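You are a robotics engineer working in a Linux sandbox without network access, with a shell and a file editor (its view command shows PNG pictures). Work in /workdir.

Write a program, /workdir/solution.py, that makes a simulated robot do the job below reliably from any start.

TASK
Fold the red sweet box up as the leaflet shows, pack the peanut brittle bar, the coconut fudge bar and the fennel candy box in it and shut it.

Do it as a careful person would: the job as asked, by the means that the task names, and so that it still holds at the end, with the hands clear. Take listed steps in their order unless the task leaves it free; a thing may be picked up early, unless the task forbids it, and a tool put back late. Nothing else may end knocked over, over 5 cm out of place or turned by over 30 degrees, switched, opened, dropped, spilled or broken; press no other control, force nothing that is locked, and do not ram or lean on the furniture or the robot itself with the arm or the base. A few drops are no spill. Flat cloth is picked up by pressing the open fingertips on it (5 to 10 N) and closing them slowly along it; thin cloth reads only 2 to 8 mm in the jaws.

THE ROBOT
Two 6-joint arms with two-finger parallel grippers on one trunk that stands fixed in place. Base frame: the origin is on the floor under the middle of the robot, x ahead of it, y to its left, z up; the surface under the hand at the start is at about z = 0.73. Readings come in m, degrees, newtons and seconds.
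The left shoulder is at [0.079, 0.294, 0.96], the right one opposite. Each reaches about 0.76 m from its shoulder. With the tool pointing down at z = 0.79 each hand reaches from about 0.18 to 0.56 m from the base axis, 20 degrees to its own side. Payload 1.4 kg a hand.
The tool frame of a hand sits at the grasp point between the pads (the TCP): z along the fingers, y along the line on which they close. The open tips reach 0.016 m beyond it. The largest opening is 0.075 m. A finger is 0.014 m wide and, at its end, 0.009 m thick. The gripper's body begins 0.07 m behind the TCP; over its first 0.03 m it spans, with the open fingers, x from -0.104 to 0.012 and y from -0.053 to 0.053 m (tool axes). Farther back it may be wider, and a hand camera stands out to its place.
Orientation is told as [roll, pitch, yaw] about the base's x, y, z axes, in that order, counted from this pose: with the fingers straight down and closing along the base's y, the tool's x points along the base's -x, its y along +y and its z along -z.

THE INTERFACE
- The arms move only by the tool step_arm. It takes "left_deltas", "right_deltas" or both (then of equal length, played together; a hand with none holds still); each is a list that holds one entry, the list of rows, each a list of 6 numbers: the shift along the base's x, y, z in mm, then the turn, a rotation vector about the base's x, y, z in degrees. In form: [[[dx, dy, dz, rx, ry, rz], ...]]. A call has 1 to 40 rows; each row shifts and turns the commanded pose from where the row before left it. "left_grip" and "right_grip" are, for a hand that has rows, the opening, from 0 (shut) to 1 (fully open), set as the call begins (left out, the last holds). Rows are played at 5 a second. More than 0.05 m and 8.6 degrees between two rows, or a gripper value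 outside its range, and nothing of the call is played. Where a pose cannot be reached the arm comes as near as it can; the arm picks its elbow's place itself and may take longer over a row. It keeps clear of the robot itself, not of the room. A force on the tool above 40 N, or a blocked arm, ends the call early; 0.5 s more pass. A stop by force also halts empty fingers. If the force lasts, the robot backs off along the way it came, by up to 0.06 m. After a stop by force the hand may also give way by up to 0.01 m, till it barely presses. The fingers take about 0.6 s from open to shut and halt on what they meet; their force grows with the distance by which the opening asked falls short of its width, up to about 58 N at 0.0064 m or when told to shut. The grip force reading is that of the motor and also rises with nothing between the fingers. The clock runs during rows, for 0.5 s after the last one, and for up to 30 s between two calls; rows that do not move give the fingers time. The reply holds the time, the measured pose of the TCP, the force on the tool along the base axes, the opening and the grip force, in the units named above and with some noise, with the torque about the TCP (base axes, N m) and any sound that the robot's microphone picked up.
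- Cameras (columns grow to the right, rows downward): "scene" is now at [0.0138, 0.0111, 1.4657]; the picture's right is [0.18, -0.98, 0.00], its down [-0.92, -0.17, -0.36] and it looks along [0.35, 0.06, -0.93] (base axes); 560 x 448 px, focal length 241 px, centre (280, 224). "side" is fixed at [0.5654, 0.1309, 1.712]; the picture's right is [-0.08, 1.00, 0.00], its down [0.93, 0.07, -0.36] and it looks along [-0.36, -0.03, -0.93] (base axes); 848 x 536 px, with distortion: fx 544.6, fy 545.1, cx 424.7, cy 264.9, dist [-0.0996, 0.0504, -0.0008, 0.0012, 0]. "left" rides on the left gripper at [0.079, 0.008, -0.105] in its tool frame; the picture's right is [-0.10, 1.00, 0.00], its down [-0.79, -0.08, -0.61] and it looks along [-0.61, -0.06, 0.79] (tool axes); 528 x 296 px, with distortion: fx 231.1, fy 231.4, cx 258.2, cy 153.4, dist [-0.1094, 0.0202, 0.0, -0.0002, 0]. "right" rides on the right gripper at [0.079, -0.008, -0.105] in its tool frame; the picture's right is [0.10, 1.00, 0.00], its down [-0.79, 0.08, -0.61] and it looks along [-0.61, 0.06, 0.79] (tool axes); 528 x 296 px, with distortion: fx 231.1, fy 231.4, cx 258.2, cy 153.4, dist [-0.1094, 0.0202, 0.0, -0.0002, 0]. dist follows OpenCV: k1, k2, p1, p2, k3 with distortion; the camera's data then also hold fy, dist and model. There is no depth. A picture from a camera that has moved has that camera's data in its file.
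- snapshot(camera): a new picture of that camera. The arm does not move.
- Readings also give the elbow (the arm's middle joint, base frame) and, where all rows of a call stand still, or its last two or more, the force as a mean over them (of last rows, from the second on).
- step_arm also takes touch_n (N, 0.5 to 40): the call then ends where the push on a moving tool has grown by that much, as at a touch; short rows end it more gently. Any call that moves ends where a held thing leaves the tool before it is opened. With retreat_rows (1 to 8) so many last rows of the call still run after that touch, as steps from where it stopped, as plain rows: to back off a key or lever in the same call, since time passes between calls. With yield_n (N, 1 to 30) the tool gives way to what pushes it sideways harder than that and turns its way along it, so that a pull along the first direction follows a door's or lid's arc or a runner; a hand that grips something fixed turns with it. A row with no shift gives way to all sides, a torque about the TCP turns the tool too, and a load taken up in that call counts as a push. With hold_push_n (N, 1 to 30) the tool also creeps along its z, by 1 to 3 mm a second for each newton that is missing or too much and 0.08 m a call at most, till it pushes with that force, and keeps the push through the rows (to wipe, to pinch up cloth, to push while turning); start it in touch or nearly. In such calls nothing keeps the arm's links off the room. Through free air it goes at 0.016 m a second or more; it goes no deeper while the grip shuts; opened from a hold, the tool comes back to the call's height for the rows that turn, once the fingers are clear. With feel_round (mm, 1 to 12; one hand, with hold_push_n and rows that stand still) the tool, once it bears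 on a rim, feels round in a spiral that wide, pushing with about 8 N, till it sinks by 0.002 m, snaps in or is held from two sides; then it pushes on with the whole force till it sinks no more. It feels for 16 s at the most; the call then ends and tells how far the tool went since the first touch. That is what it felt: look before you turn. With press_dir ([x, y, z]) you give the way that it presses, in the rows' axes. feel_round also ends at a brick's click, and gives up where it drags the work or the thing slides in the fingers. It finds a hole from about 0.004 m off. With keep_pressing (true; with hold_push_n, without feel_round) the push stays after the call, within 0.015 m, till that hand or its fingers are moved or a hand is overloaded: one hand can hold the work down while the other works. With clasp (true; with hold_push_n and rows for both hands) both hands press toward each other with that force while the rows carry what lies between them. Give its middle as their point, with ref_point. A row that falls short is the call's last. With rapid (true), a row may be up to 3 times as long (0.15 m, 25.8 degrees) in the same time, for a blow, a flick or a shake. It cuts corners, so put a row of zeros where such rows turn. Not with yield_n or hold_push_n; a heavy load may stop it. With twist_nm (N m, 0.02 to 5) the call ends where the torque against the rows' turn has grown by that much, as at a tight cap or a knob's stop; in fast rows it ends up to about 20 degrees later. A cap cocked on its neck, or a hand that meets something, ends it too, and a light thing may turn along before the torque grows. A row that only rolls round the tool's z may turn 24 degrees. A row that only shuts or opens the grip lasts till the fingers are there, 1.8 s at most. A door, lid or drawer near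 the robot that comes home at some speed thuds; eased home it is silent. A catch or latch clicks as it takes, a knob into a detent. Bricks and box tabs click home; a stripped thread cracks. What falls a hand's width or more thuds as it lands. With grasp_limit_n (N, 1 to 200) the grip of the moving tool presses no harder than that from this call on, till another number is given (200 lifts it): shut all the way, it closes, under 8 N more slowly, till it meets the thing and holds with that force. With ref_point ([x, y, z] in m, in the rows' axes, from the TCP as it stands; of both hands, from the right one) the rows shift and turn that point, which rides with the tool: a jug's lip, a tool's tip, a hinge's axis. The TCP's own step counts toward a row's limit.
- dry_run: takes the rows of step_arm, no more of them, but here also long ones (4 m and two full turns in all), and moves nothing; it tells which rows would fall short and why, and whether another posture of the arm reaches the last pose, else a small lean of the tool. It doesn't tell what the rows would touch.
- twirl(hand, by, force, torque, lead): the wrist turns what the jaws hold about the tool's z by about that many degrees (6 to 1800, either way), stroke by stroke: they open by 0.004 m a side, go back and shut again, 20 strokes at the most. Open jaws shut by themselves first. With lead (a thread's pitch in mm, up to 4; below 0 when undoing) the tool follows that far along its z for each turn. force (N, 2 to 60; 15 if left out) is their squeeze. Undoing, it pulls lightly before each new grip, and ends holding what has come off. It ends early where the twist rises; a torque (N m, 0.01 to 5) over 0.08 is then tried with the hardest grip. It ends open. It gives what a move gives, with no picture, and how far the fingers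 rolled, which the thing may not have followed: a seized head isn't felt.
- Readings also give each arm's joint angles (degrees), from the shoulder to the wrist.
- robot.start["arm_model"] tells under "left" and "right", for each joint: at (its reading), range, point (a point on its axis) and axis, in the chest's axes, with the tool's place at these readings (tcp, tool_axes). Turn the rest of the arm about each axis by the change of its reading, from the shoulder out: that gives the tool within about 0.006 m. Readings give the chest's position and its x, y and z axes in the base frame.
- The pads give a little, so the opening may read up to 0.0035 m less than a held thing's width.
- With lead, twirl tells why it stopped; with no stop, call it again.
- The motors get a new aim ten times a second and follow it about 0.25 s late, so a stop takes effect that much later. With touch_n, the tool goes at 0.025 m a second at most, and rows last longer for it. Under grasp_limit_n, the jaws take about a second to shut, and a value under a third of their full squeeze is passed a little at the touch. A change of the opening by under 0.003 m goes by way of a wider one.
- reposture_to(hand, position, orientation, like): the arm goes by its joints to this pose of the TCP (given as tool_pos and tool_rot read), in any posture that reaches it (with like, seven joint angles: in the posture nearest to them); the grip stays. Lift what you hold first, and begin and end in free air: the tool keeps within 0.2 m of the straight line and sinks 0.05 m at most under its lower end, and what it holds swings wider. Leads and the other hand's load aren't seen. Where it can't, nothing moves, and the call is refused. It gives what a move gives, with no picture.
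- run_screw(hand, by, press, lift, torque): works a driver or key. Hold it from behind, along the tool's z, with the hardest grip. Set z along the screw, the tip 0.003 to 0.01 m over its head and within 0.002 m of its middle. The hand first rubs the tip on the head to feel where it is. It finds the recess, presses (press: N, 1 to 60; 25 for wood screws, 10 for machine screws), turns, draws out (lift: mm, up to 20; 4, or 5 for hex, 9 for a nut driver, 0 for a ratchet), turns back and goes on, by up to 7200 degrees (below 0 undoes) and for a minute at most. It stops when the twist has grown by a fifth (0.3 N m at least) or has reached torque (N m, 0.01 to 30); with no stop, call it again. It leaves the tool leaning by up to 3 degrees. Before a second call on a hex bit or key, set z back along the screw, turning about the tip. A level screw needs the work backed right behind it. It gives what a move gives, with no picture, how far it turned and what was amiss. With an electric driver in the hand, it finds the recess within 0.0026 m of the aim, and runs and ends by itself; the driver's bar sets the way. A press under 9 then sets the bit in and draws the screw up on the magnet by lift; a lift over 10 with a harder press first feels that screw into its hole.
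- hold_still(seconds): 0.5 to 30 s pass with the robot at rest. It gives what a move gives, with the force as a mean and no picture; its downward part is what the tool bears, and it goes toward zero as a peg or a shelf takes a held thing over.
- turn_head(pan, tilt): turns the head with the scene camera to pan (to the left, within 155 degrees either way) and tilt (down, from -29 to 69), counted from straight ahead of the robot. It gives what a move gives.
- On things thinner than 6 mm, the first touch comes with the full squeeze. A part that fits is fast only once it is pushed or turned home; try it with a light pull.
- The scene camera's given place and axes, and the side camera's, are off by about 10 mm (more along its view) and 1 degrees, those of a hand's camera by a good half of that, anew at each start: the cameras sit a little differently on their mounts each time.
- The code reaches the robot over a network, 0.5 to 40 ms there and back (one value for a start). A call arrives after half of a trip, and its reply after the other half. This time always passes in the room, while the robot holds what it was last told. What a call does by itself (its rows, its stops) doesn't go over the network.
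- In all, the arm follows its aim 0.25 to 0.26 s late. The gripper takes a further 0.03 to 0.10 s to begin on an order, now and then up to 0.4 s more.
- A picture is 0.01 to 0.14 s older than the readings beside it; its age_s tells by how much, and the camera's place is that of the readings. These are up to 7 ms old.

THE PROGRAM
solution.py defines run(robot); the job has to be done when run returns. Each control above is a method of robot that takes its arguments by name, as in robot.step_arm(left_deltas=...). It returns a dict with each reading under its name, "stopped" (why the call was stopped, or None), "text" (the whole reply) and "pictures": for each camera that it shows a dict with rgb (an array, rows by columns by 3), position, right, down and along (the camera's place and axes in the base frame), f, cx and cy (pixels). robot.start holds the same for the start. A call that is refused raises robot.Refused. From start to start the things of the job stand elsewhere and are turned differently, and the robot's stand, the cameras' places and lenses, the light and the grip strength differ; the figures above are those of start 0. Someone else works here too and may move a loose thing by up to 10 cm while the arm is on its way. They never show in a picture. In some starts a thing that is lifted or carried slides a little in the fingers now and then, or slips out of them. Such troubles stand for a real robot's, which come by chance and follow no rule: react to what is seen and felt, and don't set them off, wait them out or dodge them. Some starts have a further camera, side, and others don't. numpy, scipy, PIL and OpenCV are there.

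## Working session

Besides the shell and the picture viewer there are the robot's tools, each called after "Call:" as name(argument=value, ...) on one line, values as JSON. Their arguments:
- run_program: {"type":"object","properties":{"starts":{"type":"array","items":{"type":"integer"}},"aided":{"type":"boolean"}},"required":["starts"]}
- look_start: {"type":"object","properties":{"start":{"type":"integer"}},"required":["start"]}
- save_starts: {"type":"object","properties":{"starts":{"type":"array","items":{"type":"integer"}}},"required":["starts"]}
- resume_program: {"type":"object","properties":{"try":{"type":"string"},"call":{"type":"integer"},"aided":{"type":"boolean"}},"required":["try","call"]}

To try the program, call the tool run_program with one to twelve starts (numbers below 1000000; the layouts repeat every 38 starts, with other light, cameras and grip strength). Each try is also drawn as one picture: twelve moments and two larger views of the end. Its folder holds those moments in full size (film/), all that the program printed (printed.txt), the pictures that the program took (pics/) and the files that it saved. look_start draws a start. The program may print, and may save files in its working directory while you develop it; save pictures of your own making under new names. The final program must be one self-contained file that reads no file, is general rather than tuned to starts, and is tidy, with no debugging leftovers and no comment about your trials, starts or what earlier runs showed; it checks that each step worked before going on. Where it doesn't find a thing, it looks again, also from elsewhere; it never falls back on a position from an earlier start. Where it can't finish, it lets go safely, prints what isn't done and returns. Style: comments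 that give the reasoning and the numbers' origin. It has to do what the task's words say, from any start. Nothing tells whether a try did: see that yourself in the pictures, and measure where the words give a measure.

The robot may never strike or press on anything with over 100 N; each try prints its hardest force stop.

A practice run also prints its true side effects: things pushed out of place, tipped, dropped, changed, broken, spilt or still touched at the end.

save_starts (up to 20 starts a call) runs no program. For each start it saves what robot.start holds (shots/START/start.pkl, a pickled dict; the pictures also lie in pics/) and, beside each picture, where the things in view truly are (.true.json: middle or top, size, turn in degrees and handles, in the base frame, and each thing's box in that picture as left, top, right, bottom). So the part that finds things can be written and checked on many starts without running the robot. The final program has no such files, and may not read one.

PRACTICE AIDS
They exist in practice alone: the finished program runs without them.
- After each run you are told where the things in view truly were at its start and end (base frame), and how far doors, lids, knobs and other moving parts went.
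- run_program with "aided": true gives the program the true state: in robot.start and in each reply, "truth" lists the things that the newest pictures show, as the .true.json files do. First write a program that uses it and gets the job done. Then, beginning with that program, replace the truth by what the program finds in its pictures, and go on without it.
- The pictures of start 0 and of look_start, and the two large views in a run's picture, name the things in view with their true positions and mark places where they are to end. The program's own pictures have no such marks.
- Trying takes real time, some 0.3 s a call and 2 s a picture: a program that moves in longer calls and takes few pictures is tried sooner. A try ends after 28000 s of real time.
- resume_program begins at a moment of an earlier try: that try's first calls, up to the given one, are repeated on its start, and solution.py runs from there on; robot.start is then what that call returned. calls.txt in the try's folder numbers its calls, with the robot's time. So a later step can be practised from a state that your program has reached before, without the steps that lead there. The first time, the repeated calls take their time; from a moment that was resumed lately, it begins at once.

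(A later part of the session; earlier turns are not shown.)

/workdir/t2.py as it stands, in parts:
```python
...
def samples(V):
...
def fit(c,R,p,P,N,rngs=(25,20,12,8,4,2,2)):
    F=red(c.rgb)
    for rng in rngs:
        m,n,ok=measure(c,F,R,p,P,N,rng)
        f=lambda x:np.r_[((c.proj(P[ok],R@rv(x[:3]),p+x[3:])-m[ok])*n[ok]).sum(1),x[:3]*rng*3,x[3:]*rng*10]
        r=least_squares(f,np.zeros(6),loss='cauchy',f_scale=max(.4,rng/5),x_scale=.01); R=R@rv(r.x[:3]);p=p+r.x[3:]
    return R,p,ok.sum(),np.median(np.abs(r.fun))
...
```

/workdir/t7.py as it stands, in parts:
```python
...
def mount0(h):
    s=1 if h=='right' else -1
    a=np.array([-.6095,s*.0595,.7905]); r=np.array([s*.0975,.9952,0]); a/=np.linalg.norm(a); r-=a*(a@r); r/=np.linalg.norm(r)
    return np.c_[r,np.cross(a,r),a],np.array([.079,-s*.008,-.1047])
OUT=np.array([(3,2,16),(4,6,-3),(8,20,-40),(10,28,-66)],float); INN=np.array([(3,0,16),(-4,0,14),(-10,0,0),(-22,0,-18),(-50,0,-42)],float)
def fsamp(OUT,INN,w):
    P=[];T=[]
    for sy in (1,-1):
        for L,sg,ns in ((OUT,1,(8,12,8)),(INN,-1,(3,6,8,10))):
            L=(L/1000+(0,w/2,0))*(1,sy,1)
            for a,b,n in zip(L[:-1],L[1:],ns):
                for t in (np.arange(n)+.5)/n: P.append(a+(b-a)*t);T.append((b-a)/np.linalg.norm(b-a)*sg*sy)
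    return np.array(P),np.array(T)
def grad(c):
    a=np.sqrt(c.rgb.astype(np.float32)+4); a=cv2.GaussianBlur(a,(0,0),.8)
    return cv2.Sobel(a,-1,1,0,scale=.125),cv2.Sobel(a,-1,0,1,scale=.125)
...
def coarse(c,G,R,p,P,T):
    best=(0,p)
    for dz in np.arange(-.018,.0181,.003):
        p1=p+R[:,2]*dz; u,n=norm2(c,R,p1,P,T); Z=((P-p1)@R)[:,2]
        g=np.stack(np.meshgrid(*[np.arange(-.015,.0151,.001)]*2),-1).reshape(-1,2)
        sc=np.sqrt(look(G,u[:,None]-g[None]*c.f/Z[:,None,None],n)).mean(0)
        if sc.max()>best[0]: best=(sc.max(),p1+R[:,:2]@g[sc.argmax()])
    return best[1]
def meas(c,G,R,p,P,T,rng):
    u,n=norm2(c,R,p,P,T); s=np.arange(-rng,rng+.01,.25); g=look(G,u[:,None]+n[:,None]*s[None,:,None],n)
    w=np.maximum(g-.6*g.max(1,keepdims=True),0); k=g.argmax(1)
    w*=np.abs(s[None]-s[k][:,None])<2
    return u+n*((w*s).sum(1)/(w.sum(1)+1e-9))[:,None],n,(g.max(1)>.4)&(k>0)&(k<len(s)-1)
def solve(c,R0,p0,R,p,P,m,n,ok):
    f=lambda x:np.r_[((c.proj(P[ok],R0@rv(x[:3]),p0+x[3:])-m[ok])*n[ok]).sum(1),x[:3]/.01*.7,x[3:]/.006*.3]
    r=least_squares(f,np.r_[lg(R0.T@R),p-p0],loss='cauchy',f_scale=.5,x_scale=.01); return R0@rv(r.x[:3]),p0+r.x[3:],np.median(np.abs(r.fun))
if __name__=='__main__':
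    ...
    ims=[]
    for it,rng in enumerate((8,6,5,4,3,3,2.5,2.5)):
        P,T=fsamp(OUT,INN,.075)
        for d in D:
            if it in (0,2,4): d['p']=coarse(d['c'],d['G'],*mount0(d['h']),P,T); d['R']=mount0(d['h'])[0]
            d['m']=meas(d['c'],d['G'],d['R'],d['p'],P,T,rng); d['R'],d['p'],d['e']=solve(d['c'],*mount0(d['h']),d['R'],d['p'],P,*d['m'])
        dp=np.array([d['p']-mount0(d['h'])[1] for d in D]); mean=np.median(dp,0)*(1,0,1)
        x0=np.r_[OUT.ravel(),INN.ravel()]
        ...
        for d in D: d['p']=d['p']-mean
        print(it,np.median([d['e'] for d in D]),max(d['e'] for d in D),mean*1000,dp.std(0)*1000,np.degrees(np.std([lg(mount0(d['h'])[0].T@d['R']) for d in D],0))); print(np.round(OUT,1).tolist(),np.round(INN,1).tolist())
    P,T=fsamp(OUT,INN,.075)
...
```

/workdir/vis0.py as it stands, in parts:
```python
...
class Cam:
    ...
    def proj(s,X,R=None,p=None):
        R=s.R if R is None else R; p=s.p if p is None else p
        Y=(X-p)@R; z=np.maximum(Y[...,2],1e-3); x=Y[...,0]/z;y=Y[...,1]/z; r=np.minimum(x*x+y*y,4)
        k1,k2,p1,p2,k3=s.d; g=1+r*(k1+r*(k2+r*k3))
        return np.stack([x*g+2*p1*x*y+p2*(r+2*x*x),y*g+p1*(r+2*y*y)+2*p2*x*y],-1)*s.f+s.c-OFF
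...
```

View /workdir/v/a.png

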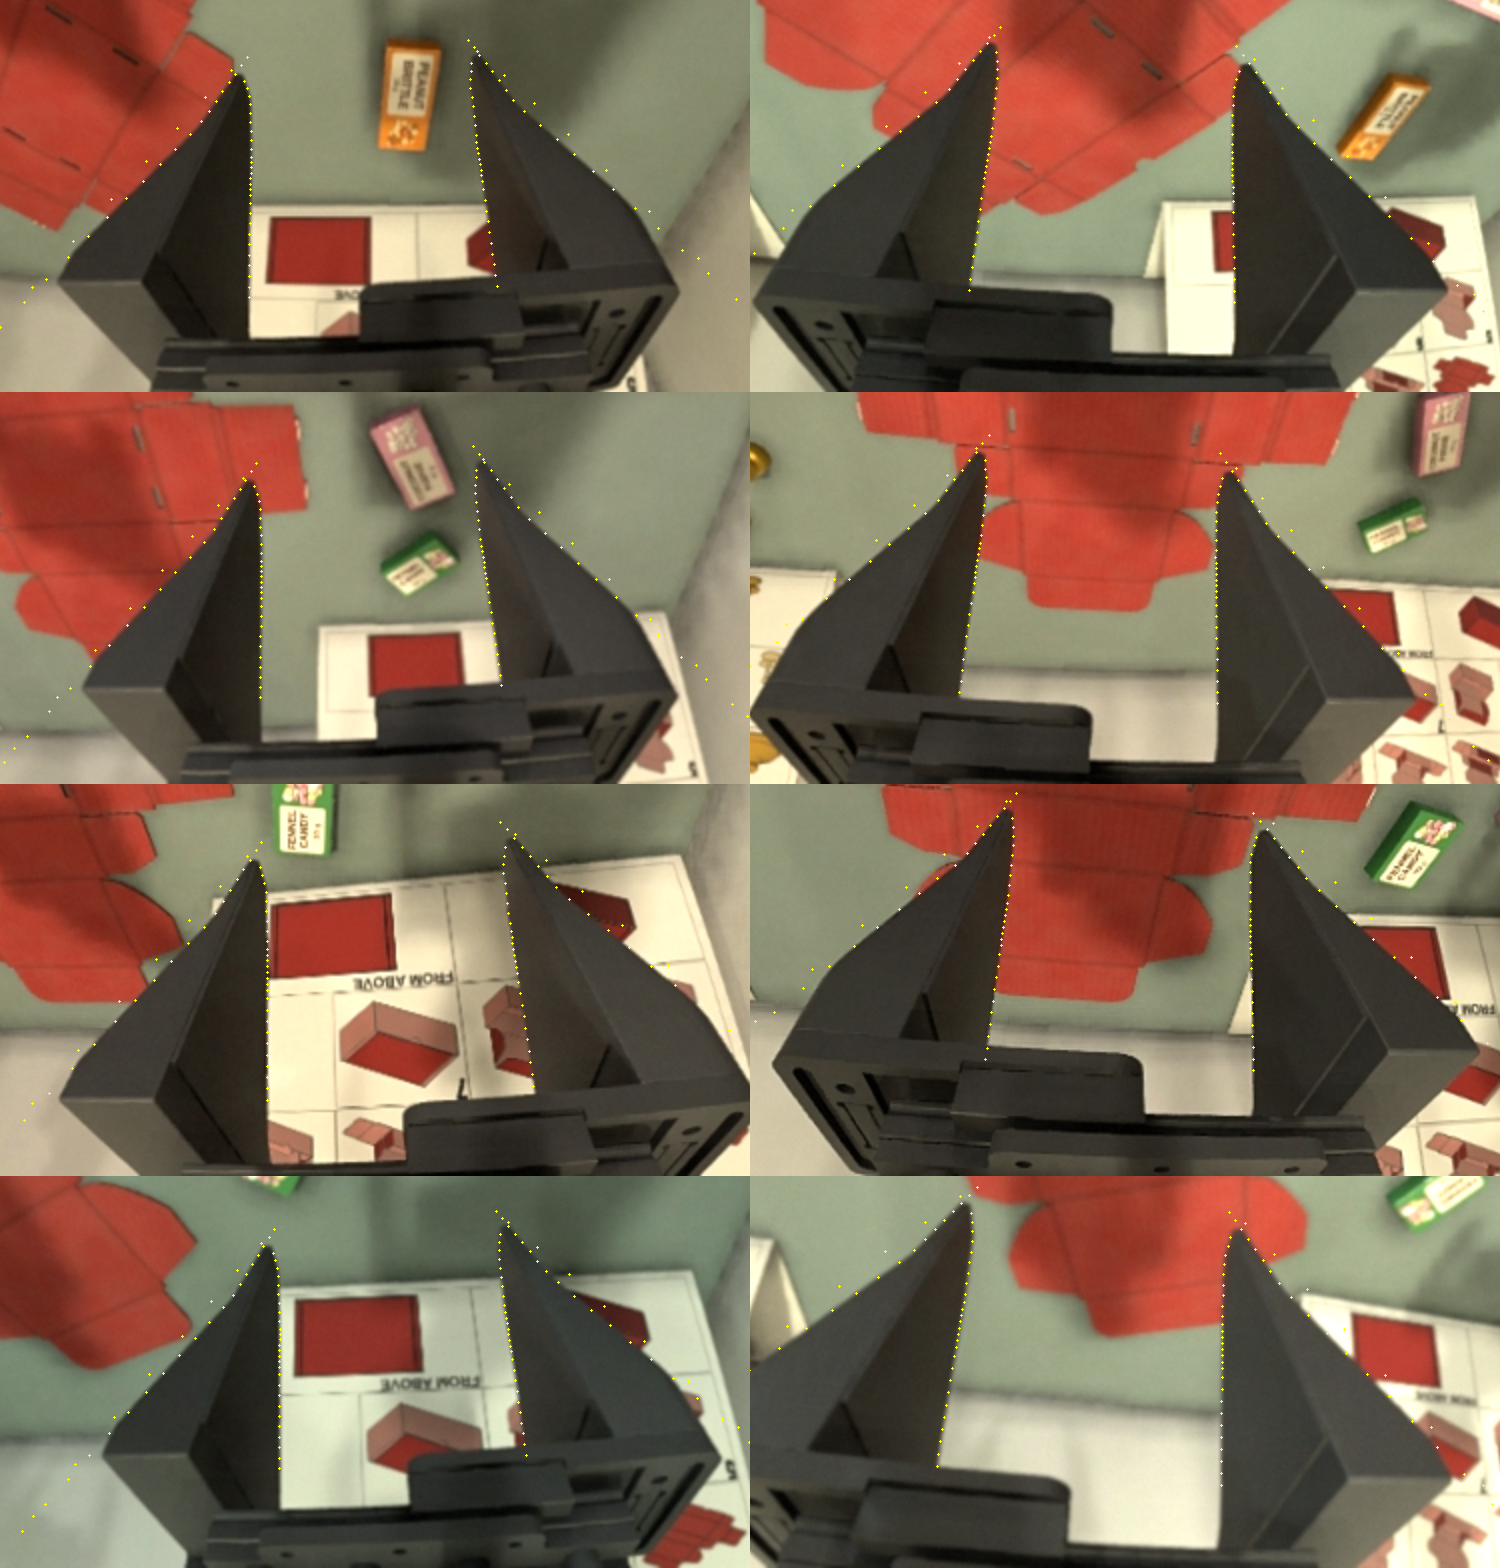

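```bash
cd /workdir; python3 - <<'E'
s=open('t7.py').read()
s=s.replace("OUT=np.array([(3,2,16),(4,6,-3),(8,20,-40),(10,28,-66)],float); INN=np.array([(3,0,16),(-4,0,14),(-10,0,0),(-22,0,-18),(-50,0,-42)],float)",
"OUT=np.array([(3,2,15),(4,8.6,-14),(6,21,-42)],float); INN=np.array([(2,0,16),(-4,0,14),(-16,0,0),(-28,0,-13),(-50,0,-38)],float)")
s=s.replace("(OUT,1,(8,12,8))","(OUT,1,(12,14))")
s=s.replace("""    return np.array(P),np.array(T)""","""        P.append((np.array([OUT[0,0],1,16])/1000+(0,w/2,0))*(1,sy,1)); T.append((0,1,0))
    return np.array(P),np.array(T,float)""")
a=s.index("        dp=np.array([d['p']"); b=s.index("        print(it,")
s=s[:a]+'''        wm=np.mean([lg(d['R']@mount0(d['h'])[0].T) for d in D],0)*(0,1,0); Q=rv(-wm)
        mean=np.mean([Q@d['p']-mount0(d['h'])[1] for d in D],0)*(1,0,1)
        for d in D: d['R']=Q@d['R']; d['p']=Q@d['p']-mean
        dp=np.array([d['p']-mount0(d['h'])[1] for d in D])
        def unpack(x):
            A=np.r_[OUT,INN].copy(); A[:,:2]=x.reshape(-1,2); return A[:3],A[3:]
        x0=np.r_[OUT,INN][:,:2].ravel()
        def f(x):
            P,_=fsamp(*unpack(x),.075)
            return np.concatenate([((d['c'].proj(P,d['R'],d['p'])-d['m'][0])*d['m'][1]).sum(1)[d['m'][2]] for d in D]+[(x-x0)*.3])
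        OUT,INN=unpack(least_squares(f,x0,loss='soft_l1',f_scale=.5,max_nfev=12).x); print(np.degrees(wm))
'''+s[b:]
s=s.replace("enumerate((8,6,5,4,3,3,2.5,2.5))","enumerate((6,5,4,3,3,2.5,2.5,2.5,2.5,2.5))").replace("if it in (0,2,4)","if it in (0,2)")
s=s.replace("x[:3]/.01*.7,x[3:]/.006*.3]","np.tile(np.r_[x[:3]/.008,x[3:]/.006]*.1,30)]").replace("np.median(np.abs(r.fun))","np.median(np.abs(r.fun[:-180]))")
open('t7.py','w').write(s)
E
time python3 t7.py | tail -12
```

```text
6 0.07941705111060074 0.14482023305305808 [ 0.0037 -0.     -0.0093] [5.3254 3.2396 5.8746] [0.3312 0.2535 0.3686]
[[4.2, 3.3, 15.0], [6.3, 6.9, -14.0], [5.5, 19.6, -42.0]] [[11.8, 0.5, 16.0], [-5.1, -0.3, 14.0], [-18.7, -0.0, 0.0], [-30.6, 0.8, -13.0], [-52.7, 2.2, -38.0]]
[ 0.      0.0033 -0.    ]
7 0.07861932226499153 0.14665976314538773 [ 0.0032 -0.     -0.009 ] [5.3092 3.2347 5.8812] [0.3337 0.2575 0.3667]
[[4.2, 3.3, 15.0], [6.3, 6.9, -14.0], [5.7, 19.4, -42.0]] [[11.6, 0.5, 16.0], [-5.2, -0.3, 14.0], [-18.7, -0.0, 0.0], [-30.5, 0.8, -13.0], [-52.5, 2.2, -38.0]]
[ 0.      0.0037 -0.    ]
8 0.07624474220665428 0.14481956054661482 [ 0.0015 -0.     -0.0054] [5.2969 3.2298 5.8851] [0.3355 0.2591 0.3653]
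[[4.2, 3.3, 15.0], [6.3, 6.9, -14.0], [5.8, 19.2, -42.0]] [[11.4, 0.5, 16.0], [-5.2, -0.3, 14.0], [-18.7, -0.0, 0.0], [-30.5, 0.8, -13.0], [-52.3, 2.2, -38.0]]
[ 0.     0.003 -0.   ]
9 0.07451778226682292 0.1495146701774713 [ 0.0014 -0.     -0.0045] [5.2855 3.226  5.8896] [0.3377 0.2617 0.3645]
[[4.2, 3.3, 15.0], [6.4, 6.8, -14.0], [6.0, 19.1, -42.0]] [[11.0, 0.5, 16.0], [-5.2, -0.3, 14.0], [-18.7, -0.0, 0.0], [-30.4, 0.8, -13.0], [-52.2, 2.1, -38.0]]
[11.5  0.3 -7.5] [ 4.4  2.  -0. ]
real	0m58.026s
user	0m56.333s
sys	0m11.684s
```

View /workdir/v/a.png

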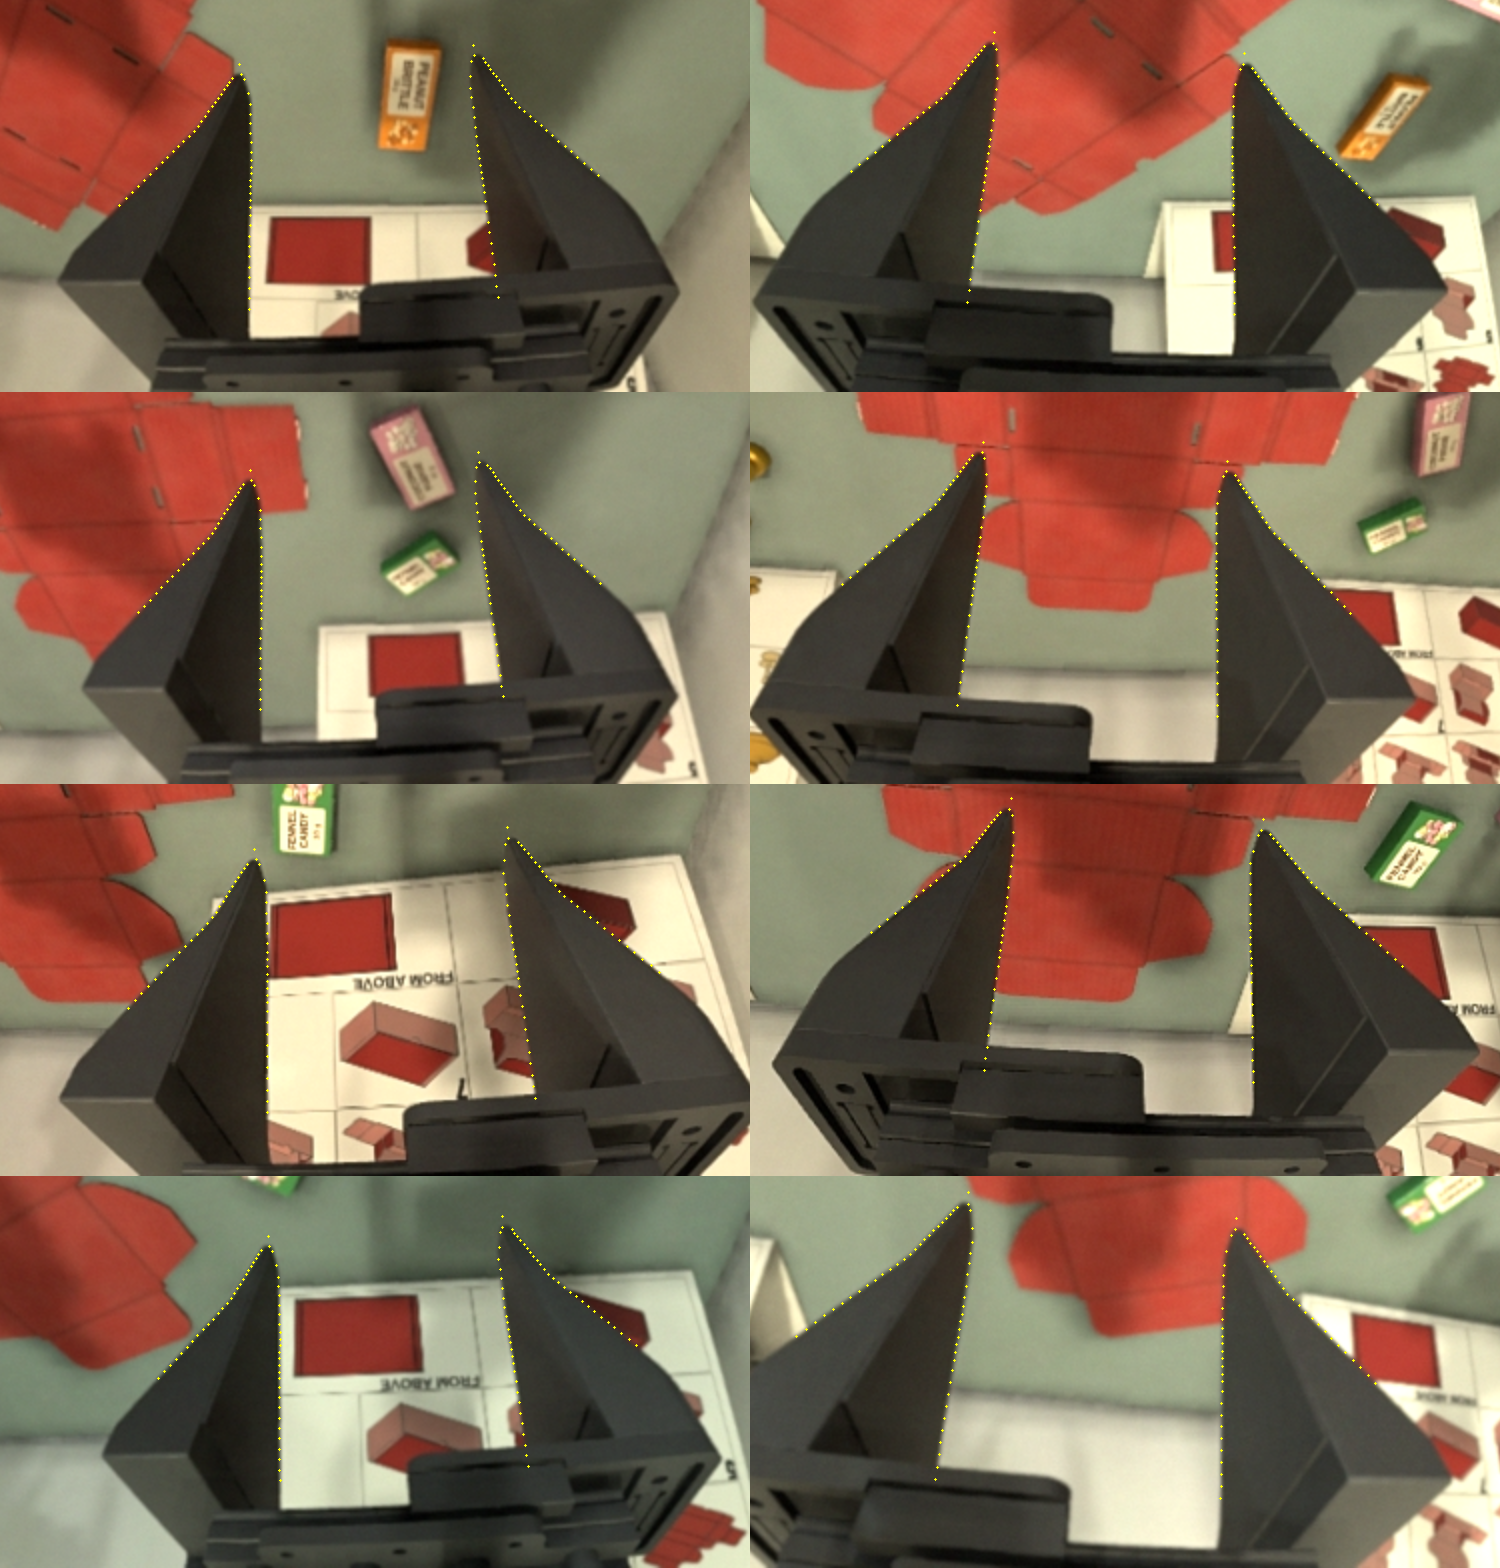

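```bash
cd /workdir
cat > t8.py <<'E'
from t7 import *
OUT=np.array([(4.2,3.3,15),(6.4,6.8,-14),(6,19.1,-42)]); INN=np.array([(2,0.1,15.1),(-5.2,-.3,14),(-18.7,0,0),(-30.4,.8,-13),(-52.2,2.1,-38)])
def fit_mount(c,h,w=.075):
    P,T=fsamp(OUT,INN,w); k=T[:,1]!=1; P=P[k];T=T[k]; G=grad(c); R,p0=mount0(h); p=coarse(c,G,R,p0,P,T)
    for rng in (4,3,2.5): R,p,e=solve(c,*mount0(h),R,p,P,*meas(c,G,R,p,P,T,rng))
    return R,p
def boxT2(tr):
    t=tr['red sweet box']; c=np.array(t['centre'][:2]); a=np.radians(t['yaw'])
    G={'back wall':(0,91.5),'front wall':(0,-91.4),'left inner wall':(-197.1,0),'right inner wall':(197.1,0),'left outer wall':(-126,0),'right outer wall':(126,0),'left wall top':(-161.8,0),'right wall top':(161.8,0),'red sweet box':(0,0),'lid':(0,181.3),'right front ear':(116.3,-90.1),'left front ear':(-116.3,-90.1),'right back ear':(116.3,90.1),'left back ear':(-116.3,90.1)}
    A=np.array([complex(*G[k])/1000 for k in G if k in tr and abs(tr[k].get('now',0))<2]);B=np.array([complex(*tr[k]['centre'][:2]) for k in G if k in tr and abs(tr[k].get('now',0))<2])
    z=((A-A.mean()).conj()*(B-B.mean())).sum(); z/=abs(z); c=B.mean()-z*A.mean()
    return rv([0,0,np.angle(z)]),np.array([c.real,c.imag,.73])
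if __name__=='__main__':
    d=pickle.load(open('shots/6/start.pkl','rb')); P,N,I=samples(V)
    for h,fs in (('right',sorted(glob.glob('runs/004_start6/shot*_right.pkl'))[:13]+sorted(glob.glob('runs/006_start6/shot*_right.pkl'))),('left',['runs/004_start6/shot037_left.pkl','runs/007_start6/shot002_left.pkl']+sorted(glob.glob('runs/008_start6/shot*_left.pkl'))+['runs/005_start6/shot012_left.pkl'])):
        K=Kin(d['arm_model'][h]); Rm,pm=fit_mount(Cam(d['pictures'][h]),h); print(pm-mount0(h)[1])
        for f in fs:
            s=pickle.load(open(f,'rb')); c=Cam(s['pic']); Rb,pb=boxT2(s['truth']); r=s['read']
            R,p,n,e=fit(c,Rb.T@c.R,Rb.T@(c.p-pb),P,N); Rt=Rb@R@Rm.T; pt=Rb@p+pb-Rt@pm
            q=np.radians(np.array(r[h+'_joint angles'])[[0,1,3,4,5,6]]); q=K.ik(np.array(r[h+'_tool_pos']),rpy(r[h+'_tool_rot']),q)[0]
            K.rng[3]*=1.2; q1=K.ik(pt,Rt,q)[0]; K.rng[3]/=1.2
            print(f[5:8],f[-13:-10],n,np.round(np.degrees(q)),'dq',np.round(np.degrees(q1-q),2),'dp',np.round((pt-r[h+'_tool_pos'])*1000,1),np.round(np.degrees(lg(Rt@rpy(r[h+'_tool_rot']).T)),1),'Fz',r[h+'_force'][2])
E
python3 t8.py
```

```text
[0.0045 0.002  0.    ]
004 003 298 [32. 14. 92. 75. 90. 31.] dq [-0.89 -0.19  0.23  0.44 -0.94  1.61] dp [-1.2 -1.6  0.7] [ 0.5  0.9 -2.5] Fz 1.7
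004 005 225 [23. 44. 57. 88. 87. 23.] dq [-0.47 -0.07  0.2   0.03 -0.79  1.87] dp [-0.2  0.4  0.3] [ 0.3  0.5 -2.4] Fz -2.2
004 007 225 [23. 44. 57. 88. 87. 23.] dq [-0.42 -0.03  0.11  0.11 -0.76  1.93] dp [-0.3  0.7  0.4] [ 0.3  0.5 -2.4] Fz -2.3
004 009 280 [ 49.  -6. 132.  47.  97.  48.] dq [-1.18 -0.57  0.52  0.58 -1.09  1.19] dp [-2.  -3.4  0.2] [ 0.5  1.2 -2.2] Fz 1.0
004 011 241 [46. 25. 97. 58. 90. 46.] dq [-0.47 -0.37  0.8  -0.05 -0.7   1.74] dp [-1.8 -1.7 -0.5] [ 0.2  0.8 -2.2] Fz -0.4
004 013 144 [54. 39. 75. 66. 90. 15.] dq [-0.74 -0.09  0.84  0.02 -0.71  1.78] dp [-0.7 -3.9 -2.3] [-0.2  1.  -2.5] Fz -1.7
004 015 279 [ 17.   6. 122.  52.  90.  17.] dq [-0.89 -0.29  0.1   0.49 -1.01  1.47] dp [-1.7 -0.1  1.4] [ 0.9  0.6 -2.4] Fz -0.3
004 017 171 [  2.  -6. 133.  48.  98.  51.] dq [-0.91 -0.12 -0.3   0.62 -1.51  1.31] dp [0.2 1.6 2. ] [ 1.6  0.1 -2.1] Fz -1.0
004 019 266 [  7.  -7. 133.  46.  83. -42.] dq [-1.75  0.05 -0.18  0.63 -1.36  0.65] dp [-2.  -2.6  0.4] [ 1.4  0.7 -2.2] Fz -0.1
004 021 237 [  8.  -4. 138.  45.  80. -81.] dq [-1.73  0.05 -0.26  0.72 -1.01  0.77] dp [-2.  -3.8  0.6] [ 0.9  0.8 -2.5] Fz 1.5
004 023 264 [ 12.  23. 104.  52.  90.  12.] dq [-0.94 -0.14  0.05  0.37 -1.16  1.41] dp [-1.  -1.   1.1] [ 1.1  0.5 -2.3] Fz -1.0
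004 025 208 [12. 43. 72. 64. 90. 12.] dq [-0.98 -0.11  0.2   0.14 -1.25  1.5 ] dp [-0.4 -2.4  0.5] [ 1.2  0.5 -2.5] Fz -1.6
004 027 202 [31. 49. 61. 60. 92. 12.] dq [-0.65 -0.36  0.97  0.07 -0.87  1.84] dp [-2.7 -3.2 -1.3] [ 0.7  1.2 -2.3] Fz -1.3
006 002 266 [ 18.  19. 112.  49.  90.  18.] dq [-0.84 -0.3   0.29  0.28 -1.05  1.47] dp [-1.8 -0.7  0.9] [ 0.9  0.6 -2.3] Fz 1.5
006 004 153 [ 21.  38. 111.  30.  90.  21.] dq [-1.15 -0.21  0.32  0.32 -0.95  1.38] dp [-1.1 -3.3  0.9] [ 0.7  0.7 -2.5] Fz 4.2
006 006 160 [ 20.  37. 113.  27.  83.  21.] dq [-0.83 -0.28  0.34  0.44 -0.85  1.49] dp [-1.8 -2.   1.5] [ 0.6  1.  -2.3] Fz 5.3
006 008 156 [ 15.  35. 117.  22.  73.  17.] dq [-0.89 -0.24  0.22  0.66 -0.98  1.42] dp [-1.8 -1.9  2.4] [ 0.8  1.3 -2.1] Fz 5.0
006 010 124 [ 10.  36. 119.  19.  61.  11.] dq [-0.87 -0.21  0.01  0.98 -1.01  1.35] dp [-1.5 -1.6  3.5] [ 0.9  1.6 -1.9] Fz 5.1
006 012 134 [  4.  40. 120.  18.  47.   5.] dq [-1.14 -0.09 -0.34  1.6  -1.05  1.14] dp [-0.2 -3.1  4.8] [ 1.   2.  -1.9] Fz 2.0
006 014 142 [ -0.  44. 119.  18.  37.   0.] dq [-0.97 -0.26 -0.17  1.58 -0.94  0.97] dp [-0.4 -2.8  5.6] [ 1.   1.9 -1.6] Fz 5.1
006 016 187 [ -4.  50. 115.  22.  27.  -7.] dq [-0.93  0.33 -0.86  2.53 -1.09 -0.01] dp [ 0.5 -3.1  5. ] [ 1.2  1.9 -1.1] Fz 4.2
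006 018 153 [ 22.  38. 110.  35.  97.  22.] dq [-1.06 -0.15  0.13  0.38 -1.19  1.96] dp [-1.  -1.4  0.6] [ 1.   0.5 -3.1] Fz 5.0
006 020 105 [ 29.  45.  99.  49. 111.  32.] dq [-0.97  0.02 -0.48  0.87 -1.49  2.23] dp [-0.4  0.2  0.5] [ 1.   0.1 -3.3] Fz 7.3
006 022 135 [ 36.  59.  80.  72. 125.  46.] dq [-1.09 -0.14  0.3  -0.24 -1.12  2.28] dp [-0.3 -2.5 -2.6] [ 0.8 -1.1 -3.3] Fz 5.4
006 024 148 [ 21.  31. 123.  14.  84.  21.] dq [-0.92 -0.26  0.3   0.44 -1.    1.58] dp [-1.8 -2.   1.2] [ 1.   1.1 -2.3] Fz 4.6
006 026 202 [ 23.  25. 135.  -1.  88.  22.] dq [-1.25 -0.37  0.4   0.44 -1.15  1.46] dp [-1.6 -3.5  0.9] [ 1.3  1.1 -2.2] Fz 8.3
006 028 210 [ 26.  21. 147. -20.  93.  22.] dq [-1.44 -0.31  0.5   0.13 -1.48  1.15] dp [-1.4 -3.8  0. ] [ 1.6  1.  -1.6] Fz 16.0
006 030 189 [ 18.  44. 102.  41.  78.  18.] dq [-0.83 -0.27  0.33  0.3  -0.82  1.7 ] dp [-0.8 -1.5  2.1] [ 0.4  0.9 -2.6] Fz 4.7
006 032 177 [17. 53. 88. 55. 75. 17.] dq [-0.87 -0.08  0.15  0.11 -0.82  1.73] dp [ 0.9 -1.2  1.4] [ 0.1  0.7 -2.7] Fz 4.0
006 034 161 [16. 64. 73. 71. 73. 15.] dq [-0.81 -0.    0.01  0.14 -0.73  1.78] dp [ 1.5 -1.   1.2] [-0.3  0.6 -2.7] Fz 5.8
006 036 173 [  9.  28. 141. -15.  58.  10.] dq [-1.24 -0.26  0.03  1.1  -1.39  1.24] dp [-1.9 -2.8  2.8] [ 1.5  1.8 -1.6] Fz 9.6
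006 038 163 [ 6. 53. 96. 48. 53.  7.] dq [-0.83  0.05 -0.38  0.88 -0.76  1.37] dp [ 1.9 -1.8  3.7] [ 0.3  1.4 -2.1] Fz 5.7
[ 0.0115  0.0001 -0.0075]
004 t03 322 [ 34.  12. 118.  30.  68. -46.] dq [-3.32  3.76 -4.06  7.14 -0.89 -2.24] dp [ 3.5 20.  -7.1] [3.  5.2 1.1] Fz 1.2
007 t00 78 [27. 51. 85. 41. 86. 27.] dq [-2.01  3.48 -6.41  8.37 -0.25 -1.06] dp [ 1.3 15.3  2.1] [2.1 4.9 0.9] Fz 1.5
008 t00 66 [30. 54. 80. 44. 86. 30.] dq [-2.13  3.66 -6.37  8.    0.07 -0.65] dp [ 3.  16.8  0.4] [2.6 4.5 1.5] Fz -1.3
008 t01 85 [31. 52. 79. 48. 86. 31.] dq [-2.16  3.79 -6.47  8.02 -0.12 -1.07] dp [ 2.8 16.9  0.6] [2.5 4.7 1.1] Fz -1.8
008 t01 140 [33. 52. 73. 53. 86. 33.] dq [-2.21  4.12 -6.95  8.23 -0.13 -1.12] dp [ 3.6 17.7  0.3] [2.7 4.6 1.1] Fz -1.7
005 t01 140 [45. 81. 26. 73. 90.  5.] dq [-2.78 -3.36  7.44  0.95  0.11 -1.79] dp [-0.9 35.4  1.8] [3.5 3.6 1. ] Fz 6.0
```

```bash
cd /workdir; ls; cat lib0.py; cat vis0.py
```

```text
__pycache__
geo.py
lib0.py
mont.py
pics
runs
shots
solution.py
start0
survey.py
t1.py
t2.py
t3.py
t4.py
t5.py
t6.py
t7.py
t8.py
v
vis0.py
import numpy as np, time, os, pickle, cv2
from scipy.spatial.transform import Rotation as Rot
np.set_printoptions(precision=4,suppress=True,linewidth=170)
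R0=np.diag([-1.,1,-1])
def rpy(r): return Rot.from_euler('xyz',r,degrees=True).as_matrix()@R0
def torpy(R): return Rot.from_matrix(R@R0).as_euler('xyz',degrees=True)
def rv(v): return Rot.from_rotvec(v).as_matrix()
def lg(R): return Rot.from_matrix(R).as_rotvec()
class Kin:
    def __init__(s,m,chest=(0,0,0.96)):
        k=[0,1,3,4,5,6]
        s.at=np.radians(np.array(m['at'])[k]); s.rng=np.radians(np.array(m['range'])[k])
        s.pt=np.array(m['point'])[k]+chest; s.ax=np.array(m['axis'])[k]; s.ax/=np.linalg.norm(s.ax,axis=1)[:,None]
        s.tcp=np.array(m['tcp'])+chest; U,_,V=np.linalg.svd(np.array(m['tool_axes']).T); s.R=U@V
    def fk(s,q,full=False):
        R=np.eye(3);t=np.zeros(3);A=[];P=[]
        for i in range(6):
            A.append(R@s.ax[i]);P.append(R@s.pt[i]+t)
            r=cv2.Rodrigues(s.ax[i]*(q[i]-s.at[i]))[0]
            t=t+R@(s.pt[i]-r@s.pt[i]);R=R@r
        p=R@s.tcp+t
        if full: return p,R@s.R,np.array(A),np.array(P)
        return p,R@s.R
    def ik(s,p,R,q=None,n=40):
        q=s.at.copy() if q is None else q.copy()
        for _ in range(n):
            p1,R1,A,P=s.fk(q,True)
            e=np.r_[p-p1,0.2*cv2.Rodrigues(R@R1.T)[0].ravel()]
            if np.abs(e).max()<1e-5: break
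            J=np.r_[np.cross(A,p1-P).T,0.2*A.T]
            d=J.T@np.linalg.solve(J@J.T+1e-5*np.eye(6),e)
            d*=min(1,0.4/max(1e-9,np.abs(d).max()))
            q=np.clip(q+d,s.rng[:,0],s.rng[:,1])
        return q,np.linalg.norm(e)
class Bot:
    def __init__(s,robot,resume=None):
        s.r=robot
        if resume:
            s.__dict__.update(pickle.load(open(resume,'rb'))); return
        st=robot.start; s.last=st; s.n=0; s.shots=[]
        s.kin={h:Kin(st['arm_model'][h]) for h in ('left','right')}
        s.cmd={h:(np.array(st[h+'_tool_pos']),rpy(st[h+'_tool_rot'])) for h in ('left','right')}
        s.truth={}; s.take(st)
    def take(s,r):
        for t in r.get('truth',[]) or []: s.truth[t['name'].replace('red sweet box ','')]=t
    def save(s):
        pickle.dump({k:v for k,v in s.__dict__.items() if k!='r'},open(f'state{s.n}.pkl','wb')); print('checkpoint',s.n)
    def meas(s,h): return np.array(s.last[h+'_tool_pos']),rpy(s.last[h+'_tool_rot'])
    def q(s,h): return np.radians(np.array(s.last[h+'_joint angles'])[[0,1,3,4,5,6]])
    def rows(s,h,way,step,astep):
        p,R=s.cmd[h]; out=[]
        for p1,R1 in way:
            R1=R if R1 is None else R1; p1=np.array(p1,float)
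            w=np.degrees(lg(R1@R.T)); n=max(1,int(np.ceil(max(np.linalg.norm(p1-p)/step,np.linalg.norm(w)/astep))))
            out+=[list(np.r_[(p1-p)*1000/n,w/n])]*n; p,R=p1,R1
        s.cmd[h]=(p,R); return out
    def go(s,left=None,right=None,step=0.03,astep=8,wait=0,**kw):
        rows={h:s.rows(h,w if isinstance(w,list) else [w],step,astep) for h,w in (('left',left),('right',right)) if w is not None}
        n=max(len(v) for v in rows.values())+wait
        for h in rows: rows[h]+=[[0.]*6]*(n-len(rows[h]))
        for i in range(0,n,40):
            r=s.r.step_arm(**{h+'_deltas':[[[float(x) for x in row] for row in v[i:i+40]]] for h,v in rows.items()},**kw); s.n+=1; s.last=r; s.take(r)
            odd={k:v for k,v in r.items() if not any(k.endswith(e) for e in ('stopped','text','clock','_pos','_rot','_force','mean force','_torque','_width','angles','_elbow','z of','chest position','chest axes','tilt','truth','pictures'))}
            if odd: print('NOTE',s.n,odd)
            if r['stopped']: print('STOPPED',s.n,r['stopped'])
            if r['stopped'] or any('reach' in k for k in odd):
                for h in rows: s.cmd[h]=s.meas(h)
                break
        return r
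    def snap(s,*cams):
        for c in cams:
            r=s.r.snapshot(camera=c); s.n+=1; s.take(r); p=r['pictures'][c]
            rec=dict(cam=c,n=s.n,pic=p,read={k:v for k,v in s.last.items() if k not in('pictures','text','truth')},truth=dict(s.truth),cmd=dict(s.cmd))
            pickle.dump(rec,open(f'shot{s.n:03d}_{c}.pkl','wb')); cv2.imwrite(f'p{s.n:03d}_{c}.png',p['rgb'][...,::-1])
        return p
    def show(s,h,tag=''):
        p,R=s.meas(h); print(s.n,tag,h,'t',s.last['clock'],'cmd',s.cmd[h][0],'d',np.round((p-s.cmd[h][0])*1000,1),np.round(np.degrees(lg(R@s.cmd[h][1].T)),1),'dq',np.round(np.degrees(s.q(h)-s.kin[h].ik(*s.cmd[h],s.q(h))[0]),1),'F',s.last[h+'_force'],'w',s.last[h+'_gripper_width'],s.last[h+'_finger_force'])
    def ang(s):
        print('   ',{k:t['now'] for k,t in s.truth.items() if 'now' in t and abs(t['now'])>0.5},'box',s.truth['red sweet box']['centre'],s.truth['red sweet box']['yaw'],s.truth['red sweet box']['tilt'])

def at(P,R,pt): return (np.array(P)-R@np.array(pt),R)
import numpy as np, cv2, pickle
from scipy.optimize import least_squares
from scipy.ndimage import map_coordinates
from lib0 import *
class Cam:
    def __init__(s,p):
        s.rgb=p['rgb']; s.h,s.w=s.rgb.shape[:2]
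        s.f=np.array([p['f'],p.get('fy',p['f'])]); s.c=np.array([p['cx'],p['cy']])
        s.d=np.array(p.get('dist',[0]*5),float)
        R=np.array([p['right'],p['down'],p['along']]).T; U,_,V=np.linalg.svd(R); s.R=U@V; s.p=np.array(p['position'],float)
    def proj(s,X,R=None,p=None):
        R=s.R if R is None else R; p=s.p if p is None else p
        Y=(X-p)@R; z=np.maximum(Y[...,2],1e-3); x=Y[...,0]/z;y=Y[...,1]/z; r=np.minimum(x*x+y*y,4)
        k1,k2,p1,p2,k3=s.d; g=1+r*(k1+r*(k2+r*k3))
        return np.stack([x*g+2*p1*x*y+p2*(r+2*x*x),y*g+p1*(r+2*y*y)+2*p2*x*y],-1)*s.f+s.c-OFF
OFF=0.5
def boxT(t):
    a=np.radians(t['yaw']); return np.array([[np.cos(a),-np.sin(a),0],[np.sin(a),np.cos(a),0],[0,0,1]]),np.array([*t['centre'][:2],0.73])
def rect(cam,R,p,sc=2.5,z=0.003,x0=-240,x1=240,y0=-135,y1=305):
    xs=np.arange(x0,x1,1/sc)/1000; ys=np.arange(y1,y0,-1/sc)/1000
    X=np.stack([*np.meshgrid(xs,ys),np.full((len(ys),len(xs)),z)],-1)
    uv=cam.proj(X,R,p).astype(np.float32)
    return cv2.remap(cam.rgb,uv[...,0],uv[...,1],cv2.INTER_CUBIC)
```

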